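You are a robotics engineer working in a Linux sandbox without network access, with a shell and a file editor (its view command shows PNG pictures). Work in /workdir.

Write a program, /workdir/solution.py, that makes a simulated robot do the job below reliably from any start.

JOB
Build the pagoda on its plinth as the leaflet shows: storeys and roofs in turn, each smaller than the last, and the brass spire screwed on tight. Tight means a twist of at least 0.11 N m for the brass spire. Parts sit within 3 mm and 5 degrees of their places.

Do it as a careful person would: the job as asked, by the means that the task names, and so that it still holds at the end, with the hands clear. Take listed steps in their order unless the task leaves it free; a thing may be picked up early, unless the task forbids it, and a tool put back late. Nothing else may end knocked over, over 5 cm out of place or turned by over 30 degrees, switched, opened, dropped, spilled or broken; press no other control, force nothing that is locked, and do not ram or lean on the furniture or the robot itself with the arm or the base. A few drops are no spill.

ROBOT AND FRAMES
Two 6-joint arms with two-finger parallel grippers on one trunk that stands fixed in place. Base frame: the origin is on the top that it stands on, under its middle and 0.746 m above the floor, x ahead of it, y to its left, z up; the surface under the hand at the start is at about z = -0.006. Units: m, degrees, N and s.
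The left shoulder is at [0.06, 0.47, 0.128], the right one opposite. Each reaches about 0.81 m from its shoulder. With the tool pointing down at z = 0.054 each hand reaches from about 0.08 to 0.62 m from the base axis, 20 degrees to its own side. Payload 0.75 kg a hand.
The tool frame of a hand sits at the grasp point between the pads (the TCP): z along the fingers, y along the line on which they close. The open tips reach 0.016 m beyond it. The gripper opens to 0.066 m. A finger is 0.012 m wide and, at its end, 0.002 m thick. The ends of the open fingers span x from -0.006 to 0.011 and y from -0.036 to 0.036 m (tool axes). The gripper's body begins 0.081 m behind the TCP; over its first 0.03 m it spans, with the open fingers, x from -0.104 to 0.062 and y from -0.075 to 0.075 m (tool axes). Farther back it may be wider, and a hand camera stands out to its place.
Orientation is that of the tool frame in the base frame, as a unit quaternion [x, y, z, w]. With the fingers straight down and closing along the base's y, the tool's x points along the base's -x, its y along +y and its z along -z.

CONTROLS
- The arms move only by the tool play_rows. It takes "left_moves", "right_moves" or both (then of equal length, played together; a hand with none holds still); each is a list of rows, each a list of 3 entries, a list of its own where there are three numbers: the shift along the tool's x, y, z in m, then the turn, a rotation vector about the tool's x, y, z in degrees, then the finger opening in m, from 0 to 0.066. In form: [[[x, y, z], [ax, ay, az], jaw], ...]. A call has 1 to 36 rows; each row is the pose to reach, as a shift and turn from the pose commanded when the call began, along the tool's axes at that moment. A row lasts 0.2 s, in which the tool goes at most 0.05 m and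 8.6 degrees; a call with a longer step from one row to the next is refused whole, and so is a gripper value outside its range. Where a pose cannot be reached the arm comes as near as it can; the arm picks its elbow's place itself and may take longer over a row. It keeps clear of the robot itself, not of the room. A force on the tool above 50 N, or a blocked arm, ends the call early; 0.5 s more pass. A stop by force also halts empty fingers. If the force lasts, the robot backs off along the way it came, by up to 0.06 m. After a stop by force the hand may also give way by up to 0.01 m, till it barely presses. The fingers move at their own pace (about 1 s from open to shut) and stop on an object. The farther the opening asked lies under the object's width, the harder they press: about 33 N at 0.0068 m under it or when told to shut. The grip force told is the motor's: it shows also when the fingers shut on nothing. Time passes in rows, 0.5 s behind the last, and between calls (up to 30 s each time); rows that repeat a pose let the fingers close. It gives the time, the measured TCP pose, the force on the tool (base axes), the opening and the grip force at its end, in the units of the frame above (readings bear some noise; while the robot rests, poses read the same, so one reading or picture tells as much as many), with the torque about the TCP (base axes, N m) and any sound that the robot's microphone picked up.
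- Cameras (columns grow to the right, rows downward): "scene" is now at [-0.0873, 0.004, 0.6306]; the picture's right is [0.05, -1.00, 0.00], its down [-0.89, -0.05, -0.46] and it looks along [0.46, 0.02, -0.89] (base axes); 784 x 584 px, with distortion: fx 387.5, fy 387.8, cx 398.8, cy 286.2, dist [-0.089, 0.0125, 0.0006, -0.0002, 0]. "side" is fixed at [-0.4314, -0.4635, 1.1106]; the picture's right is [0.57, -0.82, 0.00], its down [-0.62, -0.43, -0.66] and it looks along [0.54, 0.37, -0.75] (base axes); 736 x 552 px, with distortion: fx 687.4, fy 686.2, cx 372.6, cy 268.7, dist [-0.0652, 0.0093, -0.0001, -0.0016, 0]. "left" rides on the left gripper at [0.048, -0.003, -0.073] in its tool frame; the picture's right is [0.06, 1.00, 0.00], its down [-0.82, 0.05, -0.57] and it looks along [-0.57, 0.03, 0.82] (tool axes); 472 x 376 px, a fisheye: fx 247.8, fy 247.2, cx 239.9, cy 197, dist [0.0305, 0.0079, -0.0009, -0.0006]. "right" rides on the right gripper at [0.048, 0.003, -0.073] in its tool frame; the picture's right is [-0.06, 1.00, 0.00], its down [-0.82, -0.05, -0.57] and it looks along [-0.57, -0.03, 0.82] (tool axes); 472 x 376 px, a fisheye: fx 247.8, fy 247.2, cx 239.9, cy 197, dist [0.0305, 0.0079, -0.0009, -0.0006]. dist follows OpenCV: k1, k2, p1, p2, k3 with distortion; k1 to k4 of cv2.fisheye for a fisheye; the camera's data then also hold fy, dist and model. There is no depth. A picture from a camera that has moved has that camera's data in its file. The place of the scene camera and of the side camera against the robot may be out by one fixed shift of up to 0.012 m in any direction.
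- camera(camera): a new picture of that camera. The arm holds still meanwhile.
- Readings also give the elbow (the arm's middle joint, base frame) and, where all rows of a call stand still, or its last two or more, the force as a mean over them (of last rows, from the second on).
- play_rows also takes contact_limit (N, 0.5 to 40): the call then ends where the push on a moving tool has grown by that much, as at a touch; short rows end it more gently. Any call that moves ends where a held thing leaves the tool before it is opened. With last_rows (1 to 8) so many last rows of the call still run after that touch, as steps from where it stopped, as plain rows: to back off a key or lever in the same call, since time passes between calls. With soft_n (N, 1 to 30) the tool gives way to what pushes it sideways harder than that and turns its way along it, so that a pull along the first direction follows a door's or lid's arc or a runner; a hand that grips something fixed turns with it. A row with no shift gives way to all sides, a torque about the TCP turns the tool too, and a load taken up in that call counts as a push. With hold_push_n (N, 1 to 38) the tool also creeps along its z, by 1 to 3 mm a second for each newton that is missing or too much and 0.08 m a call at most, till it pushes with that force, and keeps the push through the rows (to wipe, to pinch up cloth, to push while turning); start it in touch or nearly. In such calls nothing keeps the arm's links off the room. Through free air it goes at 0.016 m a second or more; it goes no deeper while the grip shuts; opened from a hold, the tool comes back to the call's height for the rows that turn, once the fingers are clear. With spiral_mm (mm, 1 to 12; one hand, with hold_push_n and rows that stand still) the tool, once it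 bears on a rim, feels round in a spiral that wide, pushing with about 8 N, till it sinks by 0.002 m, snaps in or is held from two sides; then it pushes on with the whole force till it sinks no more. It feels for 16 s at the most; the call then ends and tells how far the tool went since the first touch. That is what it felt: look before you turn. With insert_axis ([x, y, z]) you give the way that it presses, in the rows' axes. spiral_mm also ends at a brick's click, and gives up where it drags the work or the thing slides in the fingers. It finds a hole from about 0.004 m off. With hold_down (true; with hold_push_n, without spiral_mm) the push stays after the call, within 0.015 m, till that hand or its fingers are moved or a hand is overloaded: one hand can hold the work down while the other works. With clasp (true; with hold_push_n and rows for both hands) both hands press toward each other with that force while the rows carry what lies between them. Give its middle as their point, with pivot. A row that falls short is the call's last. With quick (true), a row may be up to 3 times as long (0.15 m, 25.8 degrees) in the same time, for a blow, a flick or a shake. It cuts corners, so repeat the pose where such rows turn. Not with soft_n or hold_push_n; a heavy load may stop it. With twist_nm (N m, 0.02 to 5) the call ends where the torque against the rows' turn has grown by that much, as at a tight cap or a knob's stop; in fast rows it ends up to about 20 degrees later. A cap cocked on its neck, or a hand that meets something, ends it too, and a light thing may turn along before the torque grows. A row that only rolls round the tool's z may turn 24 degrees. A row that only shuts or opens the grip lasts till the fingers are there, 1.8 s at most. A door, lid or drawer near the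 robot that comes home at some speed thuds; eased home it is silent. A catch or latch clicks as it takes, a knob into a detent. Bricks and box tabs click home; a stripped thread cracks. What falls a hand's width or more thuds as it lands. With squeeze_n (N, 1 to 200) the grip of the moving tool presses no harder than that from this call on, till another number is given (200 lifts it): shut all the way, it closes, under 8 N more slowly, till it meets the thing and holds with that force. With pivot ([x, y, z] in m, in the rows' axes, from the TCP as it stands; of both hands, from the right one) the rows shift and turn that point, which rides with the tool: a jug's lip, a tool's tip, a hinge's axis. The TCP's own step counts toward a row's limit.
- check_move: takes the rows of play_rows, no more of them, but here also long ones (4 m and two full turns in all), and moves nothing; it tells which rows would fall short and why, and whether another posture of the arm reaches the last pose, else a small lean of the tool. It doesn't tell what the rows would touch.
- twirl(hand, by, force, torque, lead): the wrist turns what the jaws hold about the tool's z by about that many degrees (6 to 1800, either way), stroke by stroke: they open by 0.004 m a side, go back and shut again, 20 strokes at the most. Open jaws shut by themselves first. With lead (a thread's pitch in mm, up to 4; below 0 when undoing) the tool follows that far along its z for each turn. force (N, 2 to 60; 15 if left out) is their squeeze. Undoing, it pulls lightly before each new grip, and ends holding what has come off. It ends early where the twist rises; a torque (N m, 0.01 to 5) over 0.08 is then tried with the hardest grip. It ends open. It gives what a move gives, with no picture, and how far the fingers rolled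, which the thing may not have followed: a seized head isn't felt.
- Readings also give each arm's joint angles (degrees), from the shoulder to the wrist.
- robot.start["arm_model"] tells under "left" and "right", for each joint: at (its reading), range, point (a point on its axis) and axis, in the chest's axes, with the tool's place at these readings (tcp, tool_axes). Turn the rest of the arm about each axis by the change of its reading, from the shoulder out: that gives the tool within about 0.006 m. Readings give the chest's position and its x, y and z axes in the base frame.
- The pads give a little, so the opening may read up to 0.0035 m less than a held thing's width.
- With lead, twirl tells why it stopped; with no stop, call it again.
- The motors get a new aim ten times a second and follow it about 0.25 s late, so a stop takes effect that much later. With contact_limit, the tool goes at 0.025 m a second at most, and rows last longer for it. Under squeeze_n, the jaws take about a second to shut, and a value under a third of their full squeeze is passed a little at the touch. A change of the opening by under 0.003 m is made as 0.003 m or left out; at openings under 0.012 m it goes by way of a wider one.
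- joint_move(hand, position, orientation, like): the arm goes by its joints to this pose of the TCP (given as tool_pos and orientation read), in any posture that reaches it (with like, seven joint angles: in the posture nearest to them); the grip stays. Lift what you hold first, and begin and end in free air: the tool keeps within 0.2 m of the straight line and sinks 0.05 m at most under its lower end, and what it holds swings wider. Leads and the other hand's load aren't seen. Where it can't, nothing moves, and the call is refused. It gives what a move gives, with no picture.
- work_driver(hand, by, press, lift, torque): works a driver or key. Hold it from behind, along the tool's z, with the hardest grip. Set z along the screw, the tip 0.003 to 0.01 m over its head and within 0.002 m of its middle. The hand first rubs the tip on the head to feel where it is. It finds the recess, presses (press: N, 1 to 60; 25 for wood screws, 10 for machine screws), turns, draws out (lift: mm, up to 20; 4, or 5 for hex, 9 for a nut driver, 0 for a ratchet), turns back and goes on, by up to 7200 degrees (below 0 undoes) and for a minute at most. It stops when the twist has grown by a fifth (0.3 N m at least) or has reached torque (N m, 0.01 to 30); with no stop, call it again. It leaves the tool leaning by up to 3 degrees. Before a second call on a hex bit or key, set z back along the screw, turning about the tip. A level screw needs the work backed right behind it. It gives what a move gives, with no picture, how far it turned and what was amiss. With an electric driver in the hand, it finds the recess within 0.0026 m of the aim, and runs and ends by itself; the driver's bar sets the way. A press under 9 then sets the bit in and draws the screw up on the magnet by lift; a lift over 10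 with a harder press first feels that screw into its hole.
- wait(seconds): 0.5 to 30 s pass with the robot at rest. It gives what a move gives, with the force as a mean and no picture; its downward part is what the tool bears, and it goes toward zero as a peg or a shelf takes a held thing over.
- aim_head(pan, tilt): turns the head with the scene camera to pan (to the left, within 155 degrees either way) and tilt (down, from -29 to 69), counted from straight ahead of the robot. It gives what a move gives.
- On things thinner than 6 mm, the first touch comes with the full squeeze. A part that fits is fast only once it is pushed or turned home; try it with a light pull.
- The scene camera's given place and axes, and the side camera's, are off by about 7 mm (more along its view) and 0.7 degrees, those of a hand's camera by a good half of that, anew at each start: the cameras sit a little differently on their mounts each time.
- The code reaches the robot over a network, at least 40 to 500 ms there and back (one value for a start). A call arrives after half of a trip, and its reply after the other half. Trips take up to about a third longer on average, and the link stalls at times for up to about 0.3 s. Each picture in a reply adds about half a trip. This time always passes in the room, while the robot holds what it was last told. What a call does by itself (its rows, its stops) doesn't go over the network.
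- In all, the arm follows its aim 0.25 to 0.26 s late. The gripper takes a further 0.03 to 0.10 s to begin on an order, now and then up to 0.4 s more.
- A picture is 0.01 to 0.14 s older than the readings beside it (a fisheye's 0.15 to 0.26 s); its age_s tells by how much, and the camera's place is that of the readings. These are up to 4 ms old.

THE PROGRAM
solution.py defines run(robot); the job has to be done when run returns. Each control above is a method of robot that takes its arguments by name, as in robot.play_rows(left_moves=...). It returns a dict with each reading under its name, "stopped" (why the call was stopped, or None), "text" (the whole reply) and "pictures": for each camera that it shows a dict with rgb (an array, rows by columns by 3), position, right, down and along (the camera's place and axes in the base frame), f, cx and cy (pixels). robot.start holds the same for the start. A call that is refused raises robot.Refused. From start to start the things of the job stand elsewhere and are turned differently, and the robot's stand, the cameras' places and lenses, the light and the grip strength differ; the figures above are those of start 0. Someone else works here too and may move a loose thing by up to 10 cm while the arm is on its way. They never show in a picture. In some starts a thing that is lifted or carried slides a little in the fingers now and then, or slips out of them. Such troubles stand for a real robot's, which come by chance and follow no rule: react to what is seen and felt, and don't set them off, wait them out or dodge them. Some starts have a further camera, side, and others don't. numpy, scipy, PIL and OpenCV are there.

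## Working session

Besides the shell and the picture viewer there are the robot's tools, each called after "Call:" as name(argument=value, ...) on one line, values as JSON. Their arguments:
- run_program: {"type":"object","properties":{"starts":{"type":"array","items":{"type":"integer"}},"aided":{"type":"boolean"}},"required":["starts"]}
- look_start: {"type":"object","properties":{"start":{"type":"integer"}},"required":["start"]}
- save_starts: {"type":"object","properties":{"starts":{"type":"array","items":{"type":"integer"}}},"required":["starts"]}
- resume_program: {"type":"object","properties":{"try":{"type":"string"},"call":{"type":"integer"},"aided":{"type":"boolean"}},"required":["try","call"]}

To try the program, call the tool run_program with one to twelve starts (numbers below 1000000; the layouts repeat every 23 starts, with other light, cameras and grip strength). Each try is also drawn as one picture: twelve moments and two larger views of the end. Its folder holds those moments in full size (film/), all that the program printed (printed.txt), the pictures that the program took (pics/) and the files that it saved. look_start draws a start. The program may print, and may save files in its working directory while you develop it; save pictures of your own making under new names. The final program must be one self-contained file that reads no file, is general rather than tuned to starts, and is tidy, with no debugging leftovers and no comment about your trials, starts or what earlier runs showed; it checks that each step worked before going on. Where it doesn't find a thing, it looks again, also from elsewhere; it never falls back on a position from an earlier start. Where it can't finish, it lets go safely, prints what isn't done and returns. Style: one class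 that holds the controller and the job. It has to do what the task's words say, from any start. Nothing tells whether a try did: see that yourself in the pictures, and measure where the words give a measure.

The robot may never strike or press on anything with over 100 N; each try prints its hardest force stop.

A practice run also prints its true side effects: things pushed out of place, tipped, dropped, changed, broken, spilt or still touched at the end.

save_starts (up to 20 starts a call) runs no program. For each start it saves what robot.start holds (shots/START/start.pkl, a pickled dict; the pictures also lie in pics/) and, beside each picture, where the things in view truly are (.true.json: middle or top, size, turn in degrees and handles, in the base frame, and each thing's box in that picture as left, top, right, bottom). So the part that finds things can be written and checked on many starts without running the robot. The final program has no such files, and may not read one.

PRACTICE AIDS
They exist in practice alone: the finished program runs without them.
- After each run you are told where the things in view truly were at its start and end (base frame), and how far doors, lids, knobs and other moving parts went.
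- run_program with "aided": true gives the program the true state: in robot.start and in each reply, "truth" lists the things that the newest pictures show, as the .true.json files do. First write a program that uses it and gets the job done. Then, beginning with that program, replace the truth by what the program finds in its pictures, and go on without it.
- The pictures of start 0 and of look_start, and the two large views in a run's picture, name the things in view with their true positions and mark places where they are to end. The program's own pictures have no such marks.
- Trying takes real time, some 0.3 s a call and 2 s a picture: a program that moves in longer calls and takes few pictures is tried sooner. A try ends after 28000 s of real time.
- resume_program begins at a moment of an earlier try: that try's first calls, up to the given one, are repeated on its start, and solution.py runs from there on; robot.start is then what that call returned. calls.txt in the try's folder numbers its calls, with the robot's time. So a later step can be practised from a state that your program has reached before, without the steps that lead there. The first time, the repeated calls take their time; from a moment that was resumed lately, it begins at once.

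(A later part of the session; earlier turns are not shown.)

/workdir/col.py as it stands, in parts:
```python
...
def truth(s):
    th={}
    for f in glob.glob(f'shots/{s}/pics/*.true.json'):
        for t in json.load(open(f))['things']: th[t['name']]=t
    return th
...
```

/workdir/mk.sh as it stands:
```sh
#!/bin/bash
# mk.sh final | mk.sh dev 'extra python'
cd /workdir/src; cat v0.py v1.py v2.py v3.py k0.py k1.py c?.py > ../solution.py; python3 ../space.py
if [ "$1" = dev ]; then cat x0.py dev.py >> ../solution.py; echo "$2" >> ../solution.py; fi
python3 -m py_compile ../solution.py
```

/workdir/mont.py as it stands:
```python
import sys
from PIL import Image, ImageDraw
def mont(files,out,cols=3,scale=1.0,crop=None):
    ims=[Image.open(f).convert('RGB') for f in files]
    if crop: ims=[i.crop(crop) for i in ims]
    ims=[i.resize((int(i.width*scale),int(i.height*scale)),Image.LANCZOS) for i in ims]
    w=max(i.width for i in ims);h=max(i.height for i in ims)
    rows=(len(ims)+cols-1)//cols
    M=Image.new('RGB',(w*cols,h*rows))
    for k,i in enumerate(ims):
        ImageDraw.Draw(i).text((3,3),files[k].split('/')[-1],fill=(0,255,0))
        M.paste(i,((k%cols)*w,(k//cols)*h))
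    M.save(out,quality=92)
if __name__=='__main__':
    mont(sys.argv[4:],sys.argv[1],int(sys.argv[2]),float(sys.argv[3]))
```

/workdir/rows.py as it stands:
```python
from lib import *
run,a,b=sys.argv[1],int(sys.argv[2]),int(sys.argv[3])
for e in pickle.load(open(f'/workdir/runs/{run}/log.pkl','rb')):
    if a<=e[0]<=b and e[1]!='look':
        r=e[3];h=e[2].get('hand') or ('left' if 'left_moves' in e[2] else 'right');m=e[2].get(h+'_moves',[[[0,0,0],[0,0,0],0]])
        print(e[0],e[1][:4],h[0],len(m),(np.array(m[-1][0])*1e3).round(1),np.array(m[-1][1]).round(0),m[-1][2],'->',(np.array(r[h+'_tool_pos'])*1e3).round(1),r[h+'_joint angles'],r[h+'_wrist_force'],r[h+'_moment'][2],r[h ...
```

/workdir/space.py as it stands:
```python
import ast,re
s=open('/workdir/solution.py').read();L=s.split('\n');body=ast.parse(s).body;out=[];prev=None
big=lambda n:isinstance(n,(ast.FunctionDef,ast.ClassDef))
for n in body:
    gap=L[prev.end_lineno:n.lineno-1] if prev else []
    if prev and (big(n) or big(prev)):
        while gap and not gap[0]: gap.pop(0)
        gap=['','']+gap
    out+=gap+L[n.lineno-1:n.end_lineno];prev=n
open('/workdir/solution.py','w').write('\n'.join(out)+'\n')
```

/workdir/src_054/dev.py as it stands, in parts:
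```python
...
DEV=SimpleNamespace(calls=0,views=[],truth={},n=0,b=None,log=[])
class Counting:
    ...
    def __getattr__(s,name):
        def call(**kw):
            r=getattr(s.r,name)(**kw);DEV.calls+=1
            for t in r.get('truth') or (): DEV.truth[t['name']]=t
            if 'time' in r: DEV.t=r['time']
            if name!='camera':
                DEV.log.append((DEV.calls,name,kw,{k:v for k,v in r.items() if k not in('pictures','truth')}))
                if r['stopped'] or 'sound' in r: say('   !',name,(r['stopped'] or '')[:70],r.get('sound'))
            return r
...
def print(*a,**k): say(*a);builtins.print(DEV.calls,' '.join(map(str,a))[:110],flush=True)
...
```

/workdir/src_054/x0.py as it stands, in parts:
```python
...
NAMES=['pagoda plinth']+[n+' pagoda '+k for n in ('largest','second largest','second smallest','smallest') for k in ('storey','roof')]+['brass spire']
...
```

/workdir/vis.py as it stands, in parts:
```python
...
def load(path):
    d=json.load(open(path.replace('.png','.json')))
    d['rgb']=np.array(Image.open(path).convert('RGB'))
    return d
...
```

View /workdir/runs/055_start282/film.png

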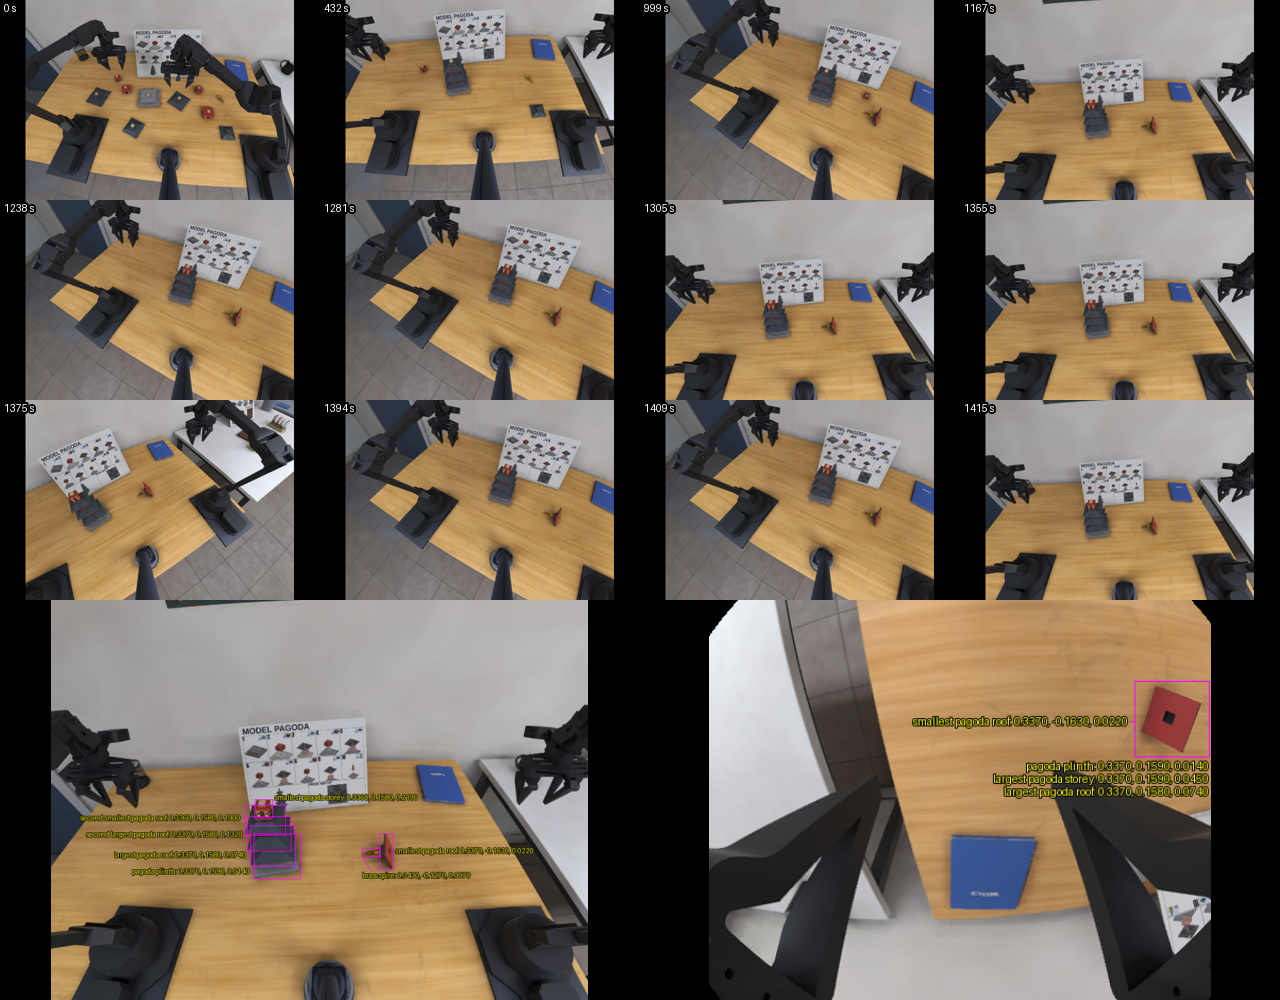

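```bash
cd /workdir && python3 rows.py 055_start282 479 507; ls runs/055_start282/v49* runs/055_start282/v50*; sed -n '495,510p' runs/055_start282/calls.txt | cut -c1-200
```

```text
480 play l 6 [-1.8 -0.5  4. ] [-0. -0. -0.] 0.066 -> [338.6 162.2 277.5] [48.6, 14.0, 0.0, 62.1, -1.7, 105.8, 147.2] [4.1, -4.1, 3.1] -0.02 0.066 
481 play l 6 [-0.8 -0.5 -0.4] [ 0.  0. -0.] 0.066 -> [339.3 162.5 277. ] [48.6, 13.7, 0.0, 62.5, -1.8, 105.2, 147.3] [3.4, -4.6, 2.7] -0.05 0.066 
482 play l 3 [0. 0. 0.] [ 0. -0.  0.] 0.0 -> [339.3 162.4 276.8] [48.6, 13.7, 0.0, 62.6, -1.8, 105.1, 147.3] [3.4, -5.3, 2.8] -0.04 0.022 
483 play l 20 [ 0.8 -0.2  6. ] [ -1.   0. 130.] 0.0 -> [338.1 164.5 276.6] [48.5, 13.5, 0.0, 63.0, -1.9, 105.4, 17.7] [2.1, -1.4, 4.5] 0.05 0.022 
484 play l 20 [-0.9 -0.3 -0. ] [  0.  -0. 130.] 0.0 -> [339.  165.3 276.8] [48.4, 13.6, 0.0, 62.8, -2.0, 105.5, -112.3] [-1.4, 0.3, -0.3] 0.09 0.022 
485 play l 8 [-0.2  1.1 -0. ] [-0.  0. 40.] 0.0 -> [339.9 164.2 276.5] [48.4, 13.7, 0.0, 62.7, -2.0, 105.3, -152.3] [-1.1, 1.2, 0.8] 0.08 0.022 
486 play l 3 [-0.7 -0.  -6.1] [-0.  1. -0.] 0.0 -> [339.3 164.5 277.2] [48.4, 13.7, 0.0, 62.5, -1.9, 105.5, -152.4] [-1.9, 2.4, -0.4] 0.09 0.022 
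487 play l 3 [0. 0. 0.] [ 0. -0. -0.] 0.032 -> [340.  164.2 277.3] [48.4, 13.7, 0.0, 62.6, -2.0, 105.4, -152.5] [0.3, 0.0, -1.2] 0.06 0.0319 
488 play l 8 [0. 0. 0.] [ 0. -0. -0.] 0.032 -> [340.3 164.3 279.9] [48.4, 13.7, 0.0, 62.0, -2.0, 105.6, -152.1] [1.1, -2.4, 0.9] 0.04 0.0319 
489 play l 3 [0. 0. 0.] [ 0. -0. -0.] 0.066 -> [340.2 164.7 280. ] [48.4, 13.7, 0.0, 62.0, -2.1, 105.8, -152.2] [-2.1, 1.5, -1.1] 0.05 0.066 
490 play l 19 [-0.1  0.3 -3. ] [ 0.  0. 60.] 0.066 -> [340.5 163.8 280.7] [48.4, 13.7, 0.0, 61.8, -2.0, 105.6, 147.3] [0.0, 0.1, -1.6] -0.08 0.066 
492 play l 6 [ 0.5 -0.4  3.7] [-0. -0.  1.] 0.066 -> [342.1 161.5 277.3] [48.4, 14.5, 0.0, 61.4, -1.9, 105.8, 147.3] [3.1, -4.3, 3.3] 0.05 0.066 
493 play l 6 [-2.7  2.   0.4] [-0. -0.  0.] 0.066 -> [339.7 163.7 276.7] [48.4, 13.6, 0.0, 62.7, -1.8, 105.3, 147.2] [4.6, -4.5, 2.5] 0.02 0.066 
494 play l 3 [0. 0. 0.] [ 0. -0.  0.] 0.0 -> [339.1 164.4 277.3] [48.4, 13.4, 0.0, 62.9, -1.7, 105.2, 147.1] [2.7, -2.2, 2.2] -0.03 0.0207 
495 play l 20 [ 0.8 -0.2  6. ] [ -1.   0. 130.] 0.0 -> [338.9 165.3 276.9] [48.4, 13.3, 0.0, 63.1, -1.9, 105.3, 17.5] [2.1, -0.8, 3.3] 0.07 0.0205 
496 play l 20 [-0.9 -0.4 -0. ] [ -0.  -0. 130.] 0.0 -> [339.4 165.2 277. ] [48.4, 13.3, 0.0, 63.1, -2.0, 105.1, -112.6] [-0.6, 0.6, 1.2] 0.09 0.0205 
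497 play l 8 [ 0.   0.9 -0. ] [-0.  0. 40.] 0.0 -> [339.5 164.6 276.9] [48.4, 13.4, 0.0, 63.1, -1.9, 104.9, -152.5] [0.7, -0.3, 0.1] 0.08 0.0205 
498 play l 3 [-0.2 -0.3 -6.1] [-0.  1. -0.] 0.0 -> [339.2 165.2 277.5] [48.4, 13.4, 0.0, 63.0, -2.0, 105.3, -152.6] [-2.7, 2.5, -0.4] 0.01 0.0205 
499 play l 3 [0. 0. 0.] [-0. -0. -0.] 0.032 -> [339.1 165.2 277.5] [48.4, 13.4, 0.0, 63.0, -2.0, 105.3, -152.6] [-0.2, 1.4, -3.3] 0.04 0.0315 
500 play l 8 [0. 0. 0.] [-0. -0. -0.] 0.032 -> [339.8 163.9 279.4] [48.4, 13.6, 0.0, 62.2, -2.0, 105.5, -152.6] [0.0, -0.9, -0.8] 0.1 0.0315 
501 play l 3 [0. 0. 0.] [-0. -0. -0.] 0.066 -> [340.1 164.2 279.4] [48.4, 13.6, 0.0, 62.2, -2.1, 105.5, -152.6] [1.9, -0.8, 0.5] 0.03 0.066 
502 play l 19 [ 0.4  0.3 -3. ] [ 0.  0. 60.] 0.066 -> [339.5 163.4 279.8] [48.5, 13.6, 0.0, 62.2, -1.8, 105.4, 147.1] [-0.9, 1.7, -2.6] -0.03 0.066 
504 play l 15 [-314.6  -11.3    9. ] [ -3.   1. 102.] 0.066 -> [300.4 474.6 280.9] [0.3, -20.6, 0.0, 100.9, -1.7, 101.3, -2.5] [3.7, -1.1, 2.9] 0.04 0.066 
506 aim_ r 1 [0. 0. 0.] [0 0 0] 0 -> [ 307.2 -471.8  274.6] [1.3, -21.0, 0.0, 102.4, -2.1, 97.9, -1.0] [1.2, 0.8, -0.4] -0.02 0.066 
runs/055_start282/v491l.jpg
runs/055_start282/v503l.jpg
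runs/055_start282/v505s.jpg
runs/055_start282/v507s.jpg
runs/055_start282/v509s.jpg
495 828.0 s play_rows
496 832.6 s play_rows
497 834.8 s play_rows
498 836.0 s play_rows
499 837.4 s play_rows
500 839.5 s play_rows
501 841.1 s play_rows
502 845.5 s play_rows
503 845.6 s camera
504 849.6 s play_rows
505 849.6 s camera
506 856.0 s aim_head
507 856.1 s camera
508 859.6 s aim_head
509 859.7 s camera
510 863.6 s aim_head
```

```bash
cd /workdir && python3 mont.py m.jpg 3 0.6 runs/055_start282/v466l.jpg runs/055_start282/v479l.jpg runs/055_start282/v491l.jpg runs/055_start282/v503l.jpg runs/055_start282/v505s.jpg; sed -n 20,45p src/v2.py
```

```text
def make_roof(number, eave, deck):
    profile = [(eave, 0, SLATE), (eave, 3, RAIL), (eave, 4.4, SLATE), (deck, 15.6, SLATE), (deck, 23.9, RAIL),
               (deck, 26.3, GOLD), (deck, 28, SLATE)]
    profile += peg(28, SLATE) if number < 4 else [(2.4, 28, SLATE), (2.4, 37, BRASS), (0, 37, BRASS)]
    return SimpleNamespace(name=f'roof {number}', stuff=SLATE, shape=lathe(4, profile), half=eave / 1000, rise=0.028,
                           width=deck / 500, tips=0.0185, sure=0.45, yaws=QUARTERS, pitches=FROM_ABOVE, faces=(0,))

def make_spire():
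    profile = [(11.5, 0), (11.5, 12.8), (8.4, 16.5), (4.3, 20.1)]
    for r, z in zip(np.linspace(6.8, 4.8, 5), np.linspace(21.9, 41.9, 5)):
        profile += [(r - 1.5, z - 1), (r, z - 1), (r, z + 1), (r - 1.5, z + 1)]
    profile += [(2.2, 46.6), (3.95, 49.3), (0.9, 55), (0, 55)]
    pitches = [*range(0, 31, 5)] + [sign * pitch for sign in (1, -1) for pitch in (68, 73, 78, 90, 102, 114, 126, 138)]
    shape = lathe(20, [(*point, BRASS) for point in profile])
    return SimpleNamespace(name='spire', stuff=BRASS, shape=shape, half=0.0115, rise=0.055, width=0.023,
                           sure=0.35, yaws=range(0, 360, 12), pitches=pitches, faces=(0, 102))

# The parts in building order. A grip on one is given by a yaw and a pitch in its axes, a face by its tilt from upright.
FROM_ABOVE = [-20, -10, 0, 10, 20, 30, 36]
PARTS = [make_plinth(), make_storey(1, 29), make_roof(1, 60, 27.7), make_storey(2, 25), make_roof(2, 52.5, 23.75),
         make_storey(3, 21), make_roof(3, 45, 19.85), make_storey(4, 17), make_roof(4, 37.5, 13.7), make_spire()]
SPIRE = len(PARTS) - 1
OPEN = 0.066
FINGER_EDGES = np.array([[(9.66, 0.03, 16.91), (-0.58, -0.06, 16.83)], [(-0.94, 0.12, 15.31), (-23.74, 6.43, -51.52)],
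                         [(8.32, 1.73, 18.49), (17.69, 21.26, -27.41)], [(10.89, 6.17, -42.69), (18.80, 7.31, -51.12)],
```

View /workdir/m.jpg

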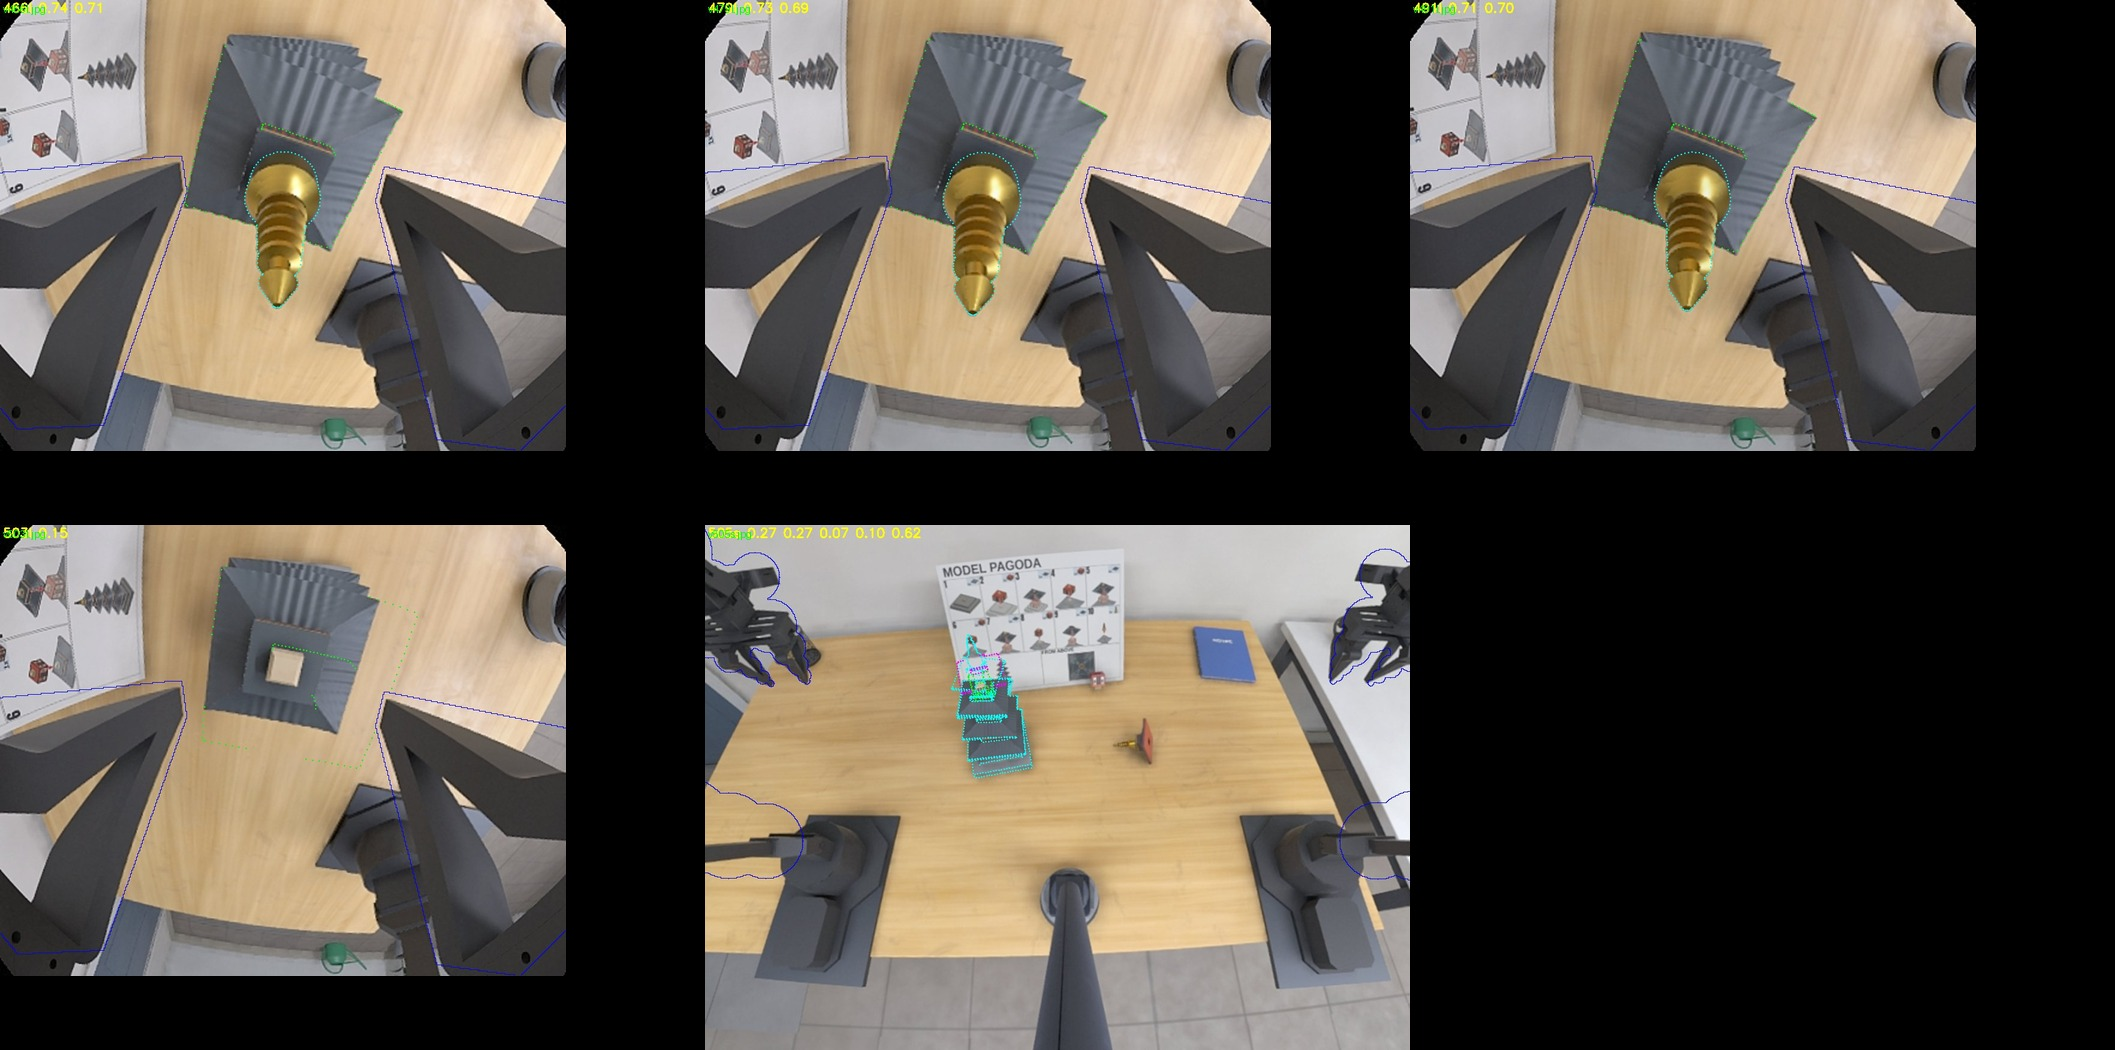

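```bash
cd /workdir && cat > t58.py <<'EOF'
import pickle,glob,sys,re,numpy as np,os
from types import SimpleNamespace
from multiprocessing import Pool
def f(d):
    try: L=pickle.load(open(d+'/log.pkl','rb'))
    except Exception as e: return d,None
    s=open(d+'/log.txt').read()
    tops=[int(x) for x in re.findall(r'^(\d+)  top ',s,re.M)]
    if not tops: return d,None
    ins=re.findall(r'^(\d+) inspect',s,re.M);end=int(ins[0]) if ins else 1e9
    P=[e for e in L if e[1]=='play_rows' and tops[0]<e[0]<end]
    out=[];prev=.066
    for i,e in enumerate(P):
        h='left' if 'left_moves' in e[2] else 'right';j=e[2][h+'_moves'][-1][2]
        if j==0 and prev>0: out.append([e[0],e[3][h+'_finger_gap'],e[3][h+'_finger_force'],None,None])
        if j==0 and out: out[-1][3]=e[3][h+'_finger_gap']
        if j>0 and prev==0 and out: out[-1][4]=e[3][h+'_finger_gap']
        prev=j
    return d,out
if __name__=='__main__':
    ds=sorted(d for d in glob.glob('runs/0*') if int(d[5:8])>=int(sys.argv[1]) and os.path.exists(d+'/log.pkl'))
    R=Pool(4).map(f,ds);pickle.dump(R,open('gaps.pkl','wb'))
    n=0;odd=0
    for d,o in R:
        if not o: continue
        o=[x for x in o if .017<x[1]<.0245]
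        if not o: continue
        m=np.median([x[1] for x in o]);n+=len(o)
        bad=[x for x in o if min(x[1],x[3])<m-.0006]
        odd+=len(bad)
        if bad: print(d[5:],'%.1f'%(m*1e3),o[0][2],' '.join('%d:%.1f>%.1f>%.1f'%(x[0],x[1]*1e3,x[3]*1e3,(x[4] or 0)*1e3) for x in bad), [t[:40] for t in re.findall(r'^(\d+ Trouble: .*)',open(d+'/log.txt').read(),re.M) if int(t.split()[0])>o[0][0]][:1])
    print(n,odd)
EOF
python3 t58.py 20
```

```text
multiprocessing.pool.RemoteTraceback: 
"""
Traceback (most recent call last):
  File "/workdir/t58.py", line 7, in f
    s=open(d+'/log.txt').read()
      ~~~~^^^^^^^^^^^^^^
FileNotFoundError: [Errno 2] No such file or directory: 'runs/027_start1/log.txt'
"""

The above exception was the direct cause of the following exception:

Traceback (most recent call last):
  File "/workdir/t58.py", line 22, in <module>
    R=Pool(4).map(f,ds);pickle.dump(R,open('gaps.pkl','wb'))
FileNotFoundError: [Errno 2] No such file or directory: 'runs/027_start1/log.txt'
```

```bash
cd /workdir && sed -i "s#os.path.exists(d+'/log.pkl')#os.path.exists(d+'/log.pkl') and os.path.exists(d+'/log.txt')#" t58.py && python3 t58.py 20 | cut -c1-250; grep -n "cling" src_0*/c*.py | head
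```

```text
028_start1 21.8 32.8 400:20.4>20.4>66.1 429:20.4>20.4>66.1 448:20.4>20.4>65.5 475:21.8>20.4>66.1 []
028_start10 21.7 33.4 364:21.3>20.9>65.4 385:21.3>20.9>66.1 415:21.3>20.5>66.1 440:20.5>20.5>65.7 458:20.9>20.5>65.7 488:20.5>20.5>65.7 []
028_start11 21.6 32.9 451:20.7>20.7>65.5 480:21.1>20.7>66.0 538:21.9>20.7>66.0 []
028_start12 21.4 32.2 427:20.5>20.5>65.9 458:20.5>20.5>65.9 478:21.1>20.8>65.9 538:21.9>20.5>65.9 []
028_start13 21.2 33.0 442:21.8>20.5>66.0 453:20.5>20.5>66.0 475:20.5>20.5>65.9 485:20.5>20.5>66.0 []
028_start16 21.6 32.9 446:20.9>20.9>65.6 473:20.6>20.6>66.0 523:20.6>20.6>66.0 []
028_start18 21.6 32.7 357:20.7>20.7>66.0 397:20.7>20.7>66.0 415:20.7>20.7>66.0 454:21.1>20.7>65.6 474:21.4>20.4>66.0 495:22.1>20.4>66.0 []
028_start19 21.4 33.0 384:20.7>20.7>65.9 403:20.7>20.7>65.9 425:21.8>20.7>65.9 454:21.8>20.7>65.9 480:20.7>21.1>65.9 []
028_start21 21.6 33.0 484:20.8>20.8>66.0 530:20.8>20.8>65.5 574:20.8>20.8>65.8 621:20.8>20.8>66.0 []
030_start100 21.7 32.8 493:20.4>20.4>66.0 523:20.5>20.5>65.8 573:20.4>20.8>66.0 []
030_start112 21.7 32.6 580:20.6>20.9>65.5 []
030_start92 21.4 33.4 412:20.4>20.4>65.9 []
030_start94 21.5 32.9 395:20.5>20.5>66.1 []
030_start95 21.6 33.7 474:20.5>20.5>66.0 503:20.5>20.5>65.7 551:20.8>20.5>66.0 []
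030_start96 21.6 32.9 508:20.4>20.4>66.0 541:20.6>20.6>65.8 594:20.4>20.9>66.0 []
030_start97 22.0 32.7 446:20.6>20.6>65.8 477:20.6>20.6>66.1 518:20.9>20.6>66.1 []
030_start98 21.4 33.0 436:20.4>20.4>65.8 466:20.6>20.6>66.0 486:21.3>20.6>66.0 []
035_start139 21.7 32.8 499:20.8>20.8>31.9 533:20.7>20.7>31.7 569:20.5>20.5>31.5 []
035_start148 21.8 32.6 396:20.7>20.7>31.4 441:21.1>21.1>32.2 452:21.8>20.7>31.8 463:21.1>21.1>32.2 474:21.8>21.1>32.2 497:21.1>21.1>32.2 531:20.7>20.7>31.4 574:21.8>20.7>31.8 []
035_start149 21.4 32.8 463:20.5>20.5>32.4 498:20.5>20.5>32.4 522:21.4>20.5>32.4 []
035_start151 21.2 33.3 467:20.8>20.5>31.6 []
035_start154 21.8 33.1 387:20.6>20.6>32.5 413:20.6>20.6>32.5 437:20.6>20.6>32.5 462:21.8>20.4>32.3 493:21.8>21.0>31.9 516:20.6>20.6>31.5 []
035_start156 21.9 33.0 399:20.7>20.7>31.6 422:21.1>21.1>32.4 444:21.1>20.7>32.0 467:21.1>20.7>32.0 490:21.1>21.1>32.0 512:21.1>20.7>31.6 536:22.2>20.7>31.6 []
035_start157 21.6 33.1 400:20.6>20.6>31.6 []
035_start159 21.6 33.1 594:20.9>20.9>31.9 675:21.0>20.9>31.9 []
036_start161 21.4 33.2 453:20.8>20.8>31.7 479:20.8>20.8>32.0 516:20.8>20.8>31.7 []
036_start162 21.4 33.2 495:21.3>20.7>31.7 531:20.7>20.7>31.7 588:20.5>20.5>31.5 619:21.7>20.1>32.1 []
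036_start163 21.2 33.0 399:20.4>20.4>32.5 411:20.7>20.4>31.4 436:20.2>20.2>32.2 448:21.6>20.2>32.2 510:20.4>20.4>31.4 []
036_start164 21.7 33.1 407:21.7>20.5>31.6 431:20.5>20.5>32.5 444:21.7>20.5>31.6 467:20.5>20.5>31.6 479:21.7>20.5>32.5 507:20.5>20.5>32.5 535:20.5>20.5>31.6 []
036_start165 21.6 32.8 440:20.6>20.6>32.5 476:20.6>20.6>32.5 501:20.6>20.4>32.3 533:21.8>20.4>32.3 []
036_start166 21.5 32.7 516:21.0>20.6>31.8 557:20.6>20.6>31.5 572:21.7>20.6>31.8 602:21.3>20.6>31.8 636:22.0>20.6>31.5 []
036_start170 21.6 32.8 366:20.5>20.5>31.7 421:20.5>20.5>32.6 []
036_start182 21.6 33.0 665:20.9>20.9>31.9 760:20.9>20.9>31.9 856:20.9>20.9>31.9 972:21.3>20.9>31.9 []
036_start183 21.8 33.4 518:21.1>21.1>32.1 572:21.0>21.0>32.0 657:21.0>20.9>31.9 678:21.3>21.0>32.0 []
041_start173 21.2 32.8 585:21.3>20.5>31.6 642:20.8>20.5>31.5 []
041_start207 21.9 32.7 560:21.9>20.5>31.5 588:20.5>20.5>32.5 632:20.5>20.5>32.5 666:21.9>20.5>32.5 694:20.5>20.5>32.5 730:21.9>20.5>32.5 []
041_start208 21.7 32.5 419:20.5>20.5>31.6 444:20.5>20.5>31.6 456:21.7>20.5>31.6 482:22.0>20.5>31.6 511:20.5>20.5>31.6 560:21.7>20.5>31.6 585:20.5>20.5>31.6 []
041_start209 21.2 32.8 430:20.4>20.4>32.5 479:21.9>20.4>32.5 514:20.4>20.4>32.5 549:21.9>20.4>32.5 []
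041_start210 21.5 32.4 379:20.5>20.5>31.7 416:20.5>20.5>31.4 452:20.8>20.8>31.7 []
041_start211 21.6 32.9 472:20.4>20.4>32.3 498:20.6>20.6>32.5 510:21.5>20.4>32.4 534:20.4>20.3>32.3 600:21.7>20.3>32.3 []
041_start212 21.8 30.9 383:20.7>20.7>31.5 407:20.9>20.7>31.7 433:21.2>20.5>31.5 464:21.4>20.7>31.5 496:22.1>20.5>31.5 []
041_start213 21.4 33.4 472:20.6>20.6>31.6 494:20.6>20.6>32.5 518:20.6>20.6>31.6 530:21.2>20.3>32.5 []
041_start214 21.9 33.0 482:20.8>20.5>31.6 520:20.5>20.5>31.6 558:20.5>20.5>31.6 []
041_start215 21.3 32.5 645:20.9>20.5>31.5 []
041_start216 21.8 32.8 415:20.8>20.5>31.5 440:21.5>20.5>31.5 464:20.5>20.5>32.5 488:21.5>20.5>32.5 519:22.0>20.5>32.5 []
041_start217 21.4 31.8 456:20.5>20.5>32.3 480:20.5>20.5>32.3 502:20.8>20.5>31.7 526:20.5>20.5>31.7 549:20.5>20.5>32.3 573:20.5>20.5>31.7 605:20.5>20.5>31.4 []
042_start218 21.2 33.1 467:20.3>20.3>32.3 521:20.8>20.6>31.7 []
042_start219 21.7 33.2 425:21.6>20.6>31.6 450:20.6>20.6>31.6 474:20.6>20.6>31.6 498:21.8>20.6>31.6 529:20.6>20.6>31.6 []
042_start220 21.2 33.3 472:20.5>20.5>31.7 []
042_start221 21.9 32.4 669:21.0>21.0>32.0 684:21.0>21.0>32.0 []
042_start222 21.8 32.8 529:21.1>21.1>32.0 550:21.1>20.8>32.0 582:21.1>21.1>32.0 637:21.1>21.1>32.0 657:21.4>21.1>32.0 668:21.4>21.1>32.0 699:20.8>20.8>32.0 740:21.8>20.8>31.7 []
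042_start223 21.8 33.3 479:20.5>20.5>32.5 503:20.5>20.5>32.5 528:21.8>20.3>32.3 561:21.9>20.3>32.3 588:20.5>20.3>32.3 []
042_start225 21.6 33.1 391:20.7>20.7>31.6 414:20.7>20.7>31.6 436:20.7>20.7>31.6 460:20.7>20.7>32.0 []
042_start226 21.3 30.8 442:20.4>20.4>32.5 467:20.4>20.4>32.5 504:20.7>20.4>32.5 537:21.6>20.4>32.5 []
042_start227 21.6 32.7 455:20.8>20.5>31.7 547:21.8>20.5>31.4 570:21.8>20.5>32.3 []
046_start105101 21.7 32.0 451:20.9>20.9>31.9 462:20.9>20.9>31.9 []
046_start216315 21.6 31.2 445:21.5>20.7>31.8 457:20.7>20.7>31.4 481:20.4>20.4>32.6 508:21.8>20.4>32.6 []
049_start216315 21.1 31.5 502:20.7>20.4>31.4 527:21.5>20.4>31.4 565:21.1>20.4>32.6 []
052_start264 21.1 33.4 455:20.4>20.4>31.6 491:20.4>20.4>31.6 514:21.8>20.4>31.6 526:21.4>20.4>31.6 545:21.1>20.4>31.6 753:21.1>20.4>31.6 946:21.8>20.4>31.6 1247:21.1>20.4>31.6 1330:21.1>20.4>31.6 1430:21.8>20.4>31.6 1608:22.1>20.4>31.6 1667:22.1>20.4
052_start265 21.6 33.2 433:20.6>20.6>31.6 469:20.7>20.7>31.6 []
052_start266 21.8 32.6 417:21.8>21.1>32.2 429:20.4>20.4>32.6 455:20.7>20.4>31.4 481:20.4>20.4>32.6 525:21.8>20.4>32.6 545:20.7>21.1>32.2 []
052_start267 21.3 33.3 513:21.3>20.5>31.6 []
052_start268 21.8 31.0 556:21.1>21.1>32.0 707:21.1>21.1>32.0 746:21.1>21.1>32.0 []
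052_start269 21.4 33.0 499:20.4>20.4>32.5 539:20.7>20.7>31.6 585:21.3>20.7>31.6 []
052_start271 21.3 33.0 581:20.5>20.5>32.4 604:20.5>20.5>31.5 []
052_start272 21.9 33.1 436:21.1>20.8>31.6 473:20.8>20.8>31.6 498:21.4>21.1>32.2 529:21.4>21.1>32.2 561:22.0>20.5>31.6 580:22.0>20.5>31.6 []
052_start273 22.0 30.1 436:21.1>21.1>31.9 566:22.0>21.1>32.2 607:22.3>20.8>31.6 623:21.1>21.7>31.6 []
053_start264 21.8 33.0 673:21.8>20.7>32.0 692:21.8>20.7>32.0 711:22.1>21.1>32.0 729:21.8>20.7>31.6 747:21.1>20.4>31.6 760:21.1>21.1>32.0 778:22.1>21.1>32.0 797:22.1>20.7>32.0 []
055_start264 21.6 33.1 428:20.7>20.7>31.6 440:20.7>20.4>31.6 463:21.8>20.4>31.6 475:20.7>20.7>31.6 499:21.4>20.4>31.6 529:22.1>20.7>31.6 []
055_start267 21.2 33.2 496:20.5>20.5>31.6 532:20.5>20.5>31.6 []
055_start276 22.1 32.9 422:20.7>20.7>31.6 446:21.8>20.4>31.6 469:20.4>20.4>31.6 480:22.1>20.4>31.6 512:22.1>21.1>32.0 []
055_start277 21.8 33.2 558:20.4>20.4>32.4 580:21.7>20.5>32.5 613:20.4>20.4>32.4 654:21.9>20.5>31.5 []
055_start278 21.7 33.2 391:20.8>20.8>31.6 427:20.8>20.8>31.9 []
055_start279 21.4 33.1 452:20.7>20.7>31.6 489:20.7>20.7>31.6 []
055_start280 21.5 32.7 495:20.6>20.6>31.6 530:20.6>20.6>31.6 []
055_start281 21.4 33.0 499:20.5>20.5>31.5 523:20.8>20.5>31.5 []
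055_start283 21.5 33.2 505:20.5>20.5>32.7 []
1246 296
src_036/c2.py:68:        """Let go of the spire, which can cling to a pad: open a little, roll off it, and only then open wide."""
src_041/c2.py:69:        """Let go of the spire, which can cling to a pad: open a little, roll off it, and only then open wide."""
src_042/c2.py:69:        """Let go of the spire, which can cling to a pad: open a little, roll off it, and only then open wide."""
src_045/c2.py:71:        """Let go of the spire, which can cling to a pad: open a little, roll off it, and only then open wide."""
src_054/c2.py:83:        """Let go of the spire, which can cling to a pad: open a little, roll off it, and only then open wide."""
```

```bash
cd /workdir && python3 - <<'EOF'
import pickle
from types import SimpleNamespace
L=pickle.load(open('runs/055_start282/log.pkl','rb'))
for e in L:
    if 497<=e[0]<=504 and e[1]!='look': print(e[0],[k for k in e[3] if not k.startswith(('left','right'))], repr(e[3]['text'][:90]), repr(e[3]['text'][-120:]))
EOF
grep -l "top roof is not as" runs/*/log.txt runs/*/printed.txt; grep -h "thud" runs/*/log.txt | head -5; cat src/e2.py src/e3.py; ls runs | cut -c1-3 | uniq -c | tr '\n' ' '; ls -d runs/03[1-4]*
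```

```text
497 ['stopped', 'text', 'time', 'chest position', 'chest axes', 'head pan, tilt'] 'time: 834.8\nleft_tool_pos: [0.3395, 0.1646, 0.2769]\nleft_orientation: [0.984, -0.177, 0.0,' 'ion: [0.0001, 0.0001, 0.128]\nchest axes: [[1.0, 0.0, 0.0], [0.0, 1.0, 0.0], [0.0, 0.0, 1.0]]\nhead pan, tilt: [0.1, 62.1]'
498 ['stopped', 'text', 'time', 'chest position', 'chest axes', 'head pan, tilt'] 'time: 836.0\nleft_tool_pos: [0.3392, 0.1652, 0.2775]\nleft_orientation: [0.984, -0.177, -0.0' 'ion: [0.0001, 0.0001, 0.128]\nchest axes: [[1.0, 0.0, 0.0], [0.0, 1.0, 0.0], [0.0, 0.0, 1.0]]\nhead pan, tilt: [0.1, 62.1]'
499 ['stopped', 'text', 'time', 'chest position', 'chest axes', 'head pan, tilt'] 'time: 837.4\nleft_tool_pos: [0.3391, 0.1652, 0.2775]\nleft_orientation: [0.984, -0.177, -0.0' 'ion: [0.0001, 0.0001, 0.128]\nchest axes: [[1.0, 0.0, 0.0], [0.0, 1.0, 0.0], [0.0, 0.0, 1.0]]\nhead pan, tilt: [0.1, 62.1]'
500 ['stopped', 'text', 'time', 'chest position', 'chest axes', 'head pan, tilt'] 'time: 839.5\nleft_tool_pos: [0.3398, 0.1639, 0.2794]\nleft_orientation: [0.984, -0.178, 0.00' 'ion: [0.0001, 0.0001, 0.128]\nchest axes: [[1.0, 0.0, 0.0], [0.0, 1.0, 0.0], [0.0, 0.0, 1.0]]\nhead pan, tilt: [0.1, 62.1]'
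501 ['stopped', 'text', 'time', 'chest position', 'chest axes', 'head pan, tilt'] 'time: 841.1\nleft_tool_pos: [0.3401, 0.1642, 0.2794]\nleft_orientation: [0.984, -0.177, 0.00' 'ion: [0.0001, 0.0001, 0.128]\nchest axes: [[1.0, 0.0, 0.0], [0.0, 1.0, 0.0], [0.0, 0.0, 1.0]]\nhead pan, tilt: [0.1, 62.1]'
502 ['stopped', 'text', 'time', 'chest position', 'chest axes', 'head pan, tilt', 'heard'] 'time: 845.5\nleft_tool_pos: [0.3395, 0.1634, 0.2798]\nleft_orientation: [0.761, -0.649, -0.0' '128]\nchest axes: [[1.0, 0.0, 0.0], [0.0, 1.0, 0.0], [0.0, 0.0, 1.0]]\nhead pan, tilt: [0.1, 62.1]\nheard: thud, thud, thud'
504 ['stopped', 'text', 'time', 'chest position', 'chest axes', 'head pan, tilt'] 'time: 849.6\nleft_tool_pos: [0.3004, 0.4746, 0.2809]\nleft_orientation: [0.021, 1.0, 0.014, ' 'ion: [0.0001, 0.0001, 0.128]\nchest axes: [[1.0, 0.0, 0.0], [0.0, 1.0, 0.0], [0.0, 0.0, 1.0]]\nhead pan, tilt: [0.1, 62.1]'
runs/030_start99/log.txt
runs/036_start166/log.txt
runs/036_start180/log.txt
runs/055_start282/log.txt
runs/030_start99/printed.txt
runs/036_start166/printed.txt
runs/036_start180/printed.txt
runs/055_start282/printed.txt
def rows(b,h,path,**k):
    back=inv(forward(h,b.aim[h]));st=[untwist(back@T) for T in forward(h,path)]
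    r=b.note(b.robot.play_rows(**{h+'_moves':[[s[:3].tolist(),np.degrees(s[3:]).tolist(),float(b.jaw[h])] for s in st]},**k))
    b.aim[h]=path[-1] if not r['stopped'] else b.read[h].copy()
    return r
R6=np.radians([0,0,0,0,0,1])
def rep(b,h,tag='',look=True):
    r=b.reply
    if look: b.look(h)
    say(tag,'q6 %.1f'%np.degrees(b.read[h][5]),rel(9) if look else '',r[h+'_moment'],r[h+'_wrist_force'],r[h+'_tool_pos'],r[h+'_finger_gap'])
def yaws():
    return [round((DEV.truth[NAMES[k]]['yaw']-DEV.truth[NAMES[0]]['yaw']+45)%90-45) for k in (2,4,6,8)],(DEV.truth[NAMES[9]]['yaw']-DEV.truth[NAMES[8]]['yaw'])%360
def exp(b):
    h='right';P=bearing(h,b.read[h],5)
    b.play(h,[b.aim[h]+2*P],rest=3)
    rows(b,h,b.aim[h]+np.outer(np.linspace(3,100,33),R6));rows(b,h,[b.aim[h]]*5);rep(b,h,'turned');print(yaws())
    for i in range(22):
        rows(b,h,[b.aim[h]-4*R6]*5);b.look(h);say('%.1f %.1f'%(np.degrees(b.aim[h][5]),np.degrees(b.read[h][5])),b.reply[h+'_moment'][2],yaws(),DEV.truth[NAMES[0]]['yaw'])
MAIN=exp
RESUME="/workdir/runs/020_start0/state518.pkl"
def rows(b,h,path,**k):
    back=inv(forward(h,b.aim[h]));st=[untwist(back@T) for T in forward(h,path)]
    r=b.note(b.robot.play_rows(**{h+'_moves':[[s[:3].tolist(),np.degrees(s[3:]).tolist(),float(b.jaw[h])] for s in st]},**k))
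    b.aim[h]=path[-1] if not r['stopped'] else b.read[h].copy()
    return r
R6=np.radians([0,0,0,0,0,1])
def rep(b,h,tag='',look=True):
    r=b.reply
    if look: b.look(h)
    say(tag,'q6 %.1f'%np.degrees(b.read[h][5]),rel(9) if look else '',r[h+'_moment'],r[h+'_wrist_force'],r[h+'_tool_pos'],r[h+'_finger_gap'])

def exp(b):
    h='right';P=bearing(h,b.read[h],5)
    for i in range(4): b.play(h,[b.aim[h]+P],rest=3);rep(b,h,'pressed',False)
    rows(b,h,b.aim[h]+np.outer(np.linspace(3,75,25),R6));rep(b,h,'turned')
    for i in range(22):
        rows(b,h,[b.aim[h]+1.5*R6]*5);rep(b,h,'%.1f'%np.degrees(b.aim[h][5]),i%2)
MAIN=exp
RESUME="/workdir/runs/020_start0/state518.pkl"
      1 003       1 004       1 005       1 006       1 007       1 008       1 009       1 010       1 011       1 012       1 013       1 014       1 015       1 016       1 017       1 018       1 019       1 020       1 021       1 022       1 023       1 024       1 025       4 026      12 027      12 028       1 029      12 030       1 031       1 032       1 033       1 034      12 035      12 036       1 037       1 038       1 039       1 040      12 041      12 042      12 043      12 044      12 045       2 046       1 047       1 048       1 049      12 050       1 051      12 052       1 053       1 054      10 055 runs/031_start99
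runs/032_start99
runs/033_start99
runs/034_start99
```

```bash
cd /workdir && cat mkstate.py; cat runs/03[1-4]_start99/printed.txt | cut -c1-200; sed -i "s/if r\['stopped'\] or 'sound' in r: say('   !',name,(r\['stopped'\] or '')\[:70\],r.get('sound'))/if r['stopped'] or 'heard' in r: say('   !',name,(r['stopped'] or '')[:70],r.get('heard'))/" src/dev.py; grep -n heard src/dev.py; grep -B3 -A3 "top roof is not as" runs/036_start166/log.txt runs/036_start180/log.txt | cut -c1-200
```

```text
from lib import *
run,c,ref=sys.argv[1],int(sys.argv[2]),sys.argv[3]
log=pickle.load(open(f'runs/{run}/log.pkl','rb'))
st=[e for e in log if e[1]=='look' and e[0]==c][0][3]
st['floor']=pickle.load(open(f'runs/{run}/state{ref}.pkl','rb'))[0]['floor']
st['reply']=[e for e in log if e[1]!='look' and e[0]<c][-1][3]
pickle.dump((st,c),open(f'/workdir/st_{run}_{c}.pkl','wb'))
417 418 [0.3337, 0.1483, 0.2853] None
    second smallest pagoda roof [0.335, 0.146, 0.196] -11.0 0
    smallest pagoda storey [0.335, 0.146, 0.225] -14.0 0
    smallest pagoda roof [0.335, 0.146, 0.253] 163.0 0
    brass spire [0.336, 0.146, 0.294] -102.0 0
417 419 [0.3347, 0.1485, 0.2852] None
    second smallest pagoda roof [0.334, 0.147, 0.196] -11.0 1
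    smallest pagoda storey [0.334, 0.147, 0.225] -14.0 0
    smallest pagoda roof [0.333, 0.147, 0.253] 163.0 0
    brass spire [0.333, 0.147, 0.294] 129.0 0
417 420 [0.3351, 0.1474, 0.2848] None
    second smallest pagoda roof [0.335, 0.147, 0.196] -11.0 0
    smallest pagoda storey [0.334, 0.147, 0.225] -14.0 0
    smallest pagoda roof [0.334, 0.147, 0.253] 163.0 0
    brass spire [0.334, 0.147, 0.294] 89.0 0
417 421 [0.3348, 0.1474, 0.2861] None
    second smallest pagoda roof [0.334, 0.147, 0.196] -11.0 0
    smallest pagoda storey [0.334, 0.147, 0.225] -14.0 1
    smallest pagoda roof [0.334, 0.147, 0.255] 163.0 0
    brass spire [0.334, 0.147, 0.295] 89.0 0
417 422 [0.3354, 0.1469, 0.2862] None
    second smallest pagoda roof [0.335, 0.147, 0.196] -11.0 0
    smallest pagoda storey [0.335, 0.147, 0.225] -11.0 0
    smallest pagoda roof [0.336, 0.147, 0.253] 169.0 0
    brass spire [0.336, 0.147, 0.294] 95.0 0
417 423 [0.3355, 0.1472, 0.2872] None
    second smallest pagoda roof [0.335, 0.147, 0.196] -11.0 0
    smallest pagoda storey [0.335, 0.147, 0.225] -11.0 0
    smallest pagoda roof [0.336, 0.147, 0.253] 169.0 0
    brass spire [0.336, 0.147, 0.294] 95.0 0
    second smallest pagoda roof [0.335, 0.147, 0.196] -11.0 0
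    smallest pagoda storey [0.335, 0.147, 0.225] -14.0 0
    smallest pagoda roof [0.334, 0.147, 0.253] 163.0 0
    brass spire [0.334, 0.147, 0.294] 89.0 0
    second smallest pagoda roof [0.335, 0.147, 0.196] -11.0 0
    smallest pagoda storey [0.337, 0.153, 0.229] -12.0 18
    smallest pagoda roof [0.34, 0.161, 0.258] 167.0 14
    brass spire [0.344, 0.17, 0.298] 95.0 14
(0.0306, [-1.3, 1.7, -3.9]) [([0.336, 0.15, 0.255], 169.0, 2), ([0.336, 0.151, 0.296], 95.0, 2)]
(0.0308, [1.8, -0.5, -0.6]) [([0.335, 0.146, 0.253], 169.0, 0), ([0.335, 0.146, 0.294], 96.0, 0)]
(0.0656, [-0.7, 0.9, -2.1]) [([0.335, 0.146, 0.253], 169.0, 0), ([0.335, 0.146, 0.294], 96.0, 0)]
14:                if r['stopped'] or 'heard' in r: say('   !',name,(r['stopped'] or '')[:70],r.get('heard'))
runs/036_start166/log.txt-500 stance ('left', 0.012) (np.float64(-66.43350471890014), 0, 150)
runs/036_start166/log.txt-501  top 0.41 0.67 h 6.9 [233.  40. 262.] 55.7 true [-6. -1. 13.] yaw -135.0 tilt 8 roof -34.0 8 plinth 56.0 t 774.4
runs/036_start166/log.txt-505 survey [0] [247.  41.  -1.] [0.247, 0.043, 0.02] 56.0
runs/036_start166/log.txt:505 Trouble: the top roof is not as expected
runs/036_start166/log.txt-505 stance ('left', 0.012) (np.float64(-66.44459513664832), 0, 150)
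runs/036_start166/log.txt-507  top 0.64 0.80 h 5.8 [248.   42.1 262.4] 56.0 true [0. 0. 5.] yaw -135.0 tilt 0 roof -34.0 0 plinth 56.0 t 786.1
runs/036_start166/log.txt-509  top 0.63 0.78 h 6.2 [247.9  41.5 262.1] 55.8 true [0. 0. 5.] yaw -135.0 tilt 0 roof -34.0 0 plinth 56.0 t 789.3
--
runs/036_start180/log.txt-368 caught True
runs/036_start180/log.txt-371 stance ('left', 0.012) (np.float64(-64.3064421948947), 0, 150)
runs/036_start180/log.txt-374 survey [0] [252.  70.  -3.] [0.252, 0.07, 0.02] -107.0
runs/036_start180/log.txt:374 Trouble: the top roof is not as expected
runs/036_start180/log.txt-374 stance ('left', 0.012) (np.float64(-64.35641923704375), 0, 150)
runs/036_start180/log.txt-376  top 0.60 0.75 h 5.7 [254.6  70.5 261.2] 71.0 true [0. 0. 6.] yaw -90.0 tilt 0 roof 71.0 0 plinth -107.0 t 600.3
runs/036_start180/log.txt-378  top 0.70 0.80 h 5.7 [253.9  69.1 260.8] 71.0 true [0. 0. 6.] yaw -90.0 tilt 0 roof 71.0 0 plinth -107.0 t 603.6
```

```bash
cd /workdir && cat > src/e6.py <<'EOF'
def MAIN(b):
    L={e[0]:e for e in pickle.load(open('/workdir/runs/055_start282/log.pkl','rb')) if e[1]!='look'}
    def see(tag):
        b.robot.camera(camera='left')
        builtins.print(tag,[(DEV.truth[NAMES[k]]['centre'],DEV.truth[NAMES[k]]['yaw'],DEV.truth[NAMES[k]]['tilt']) for k in (6,8,9) if NAMES[k] in DEV.truth])
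    see('498')
    for c in (499,500,501):
        r=b.robot.play_rows(**L[c][2]);see((c,r['left_finger_gap'],r.get('heard')))
EOF
./mk.sh dev "$(cat src/e6.py)"
```

```text
(no output)
```

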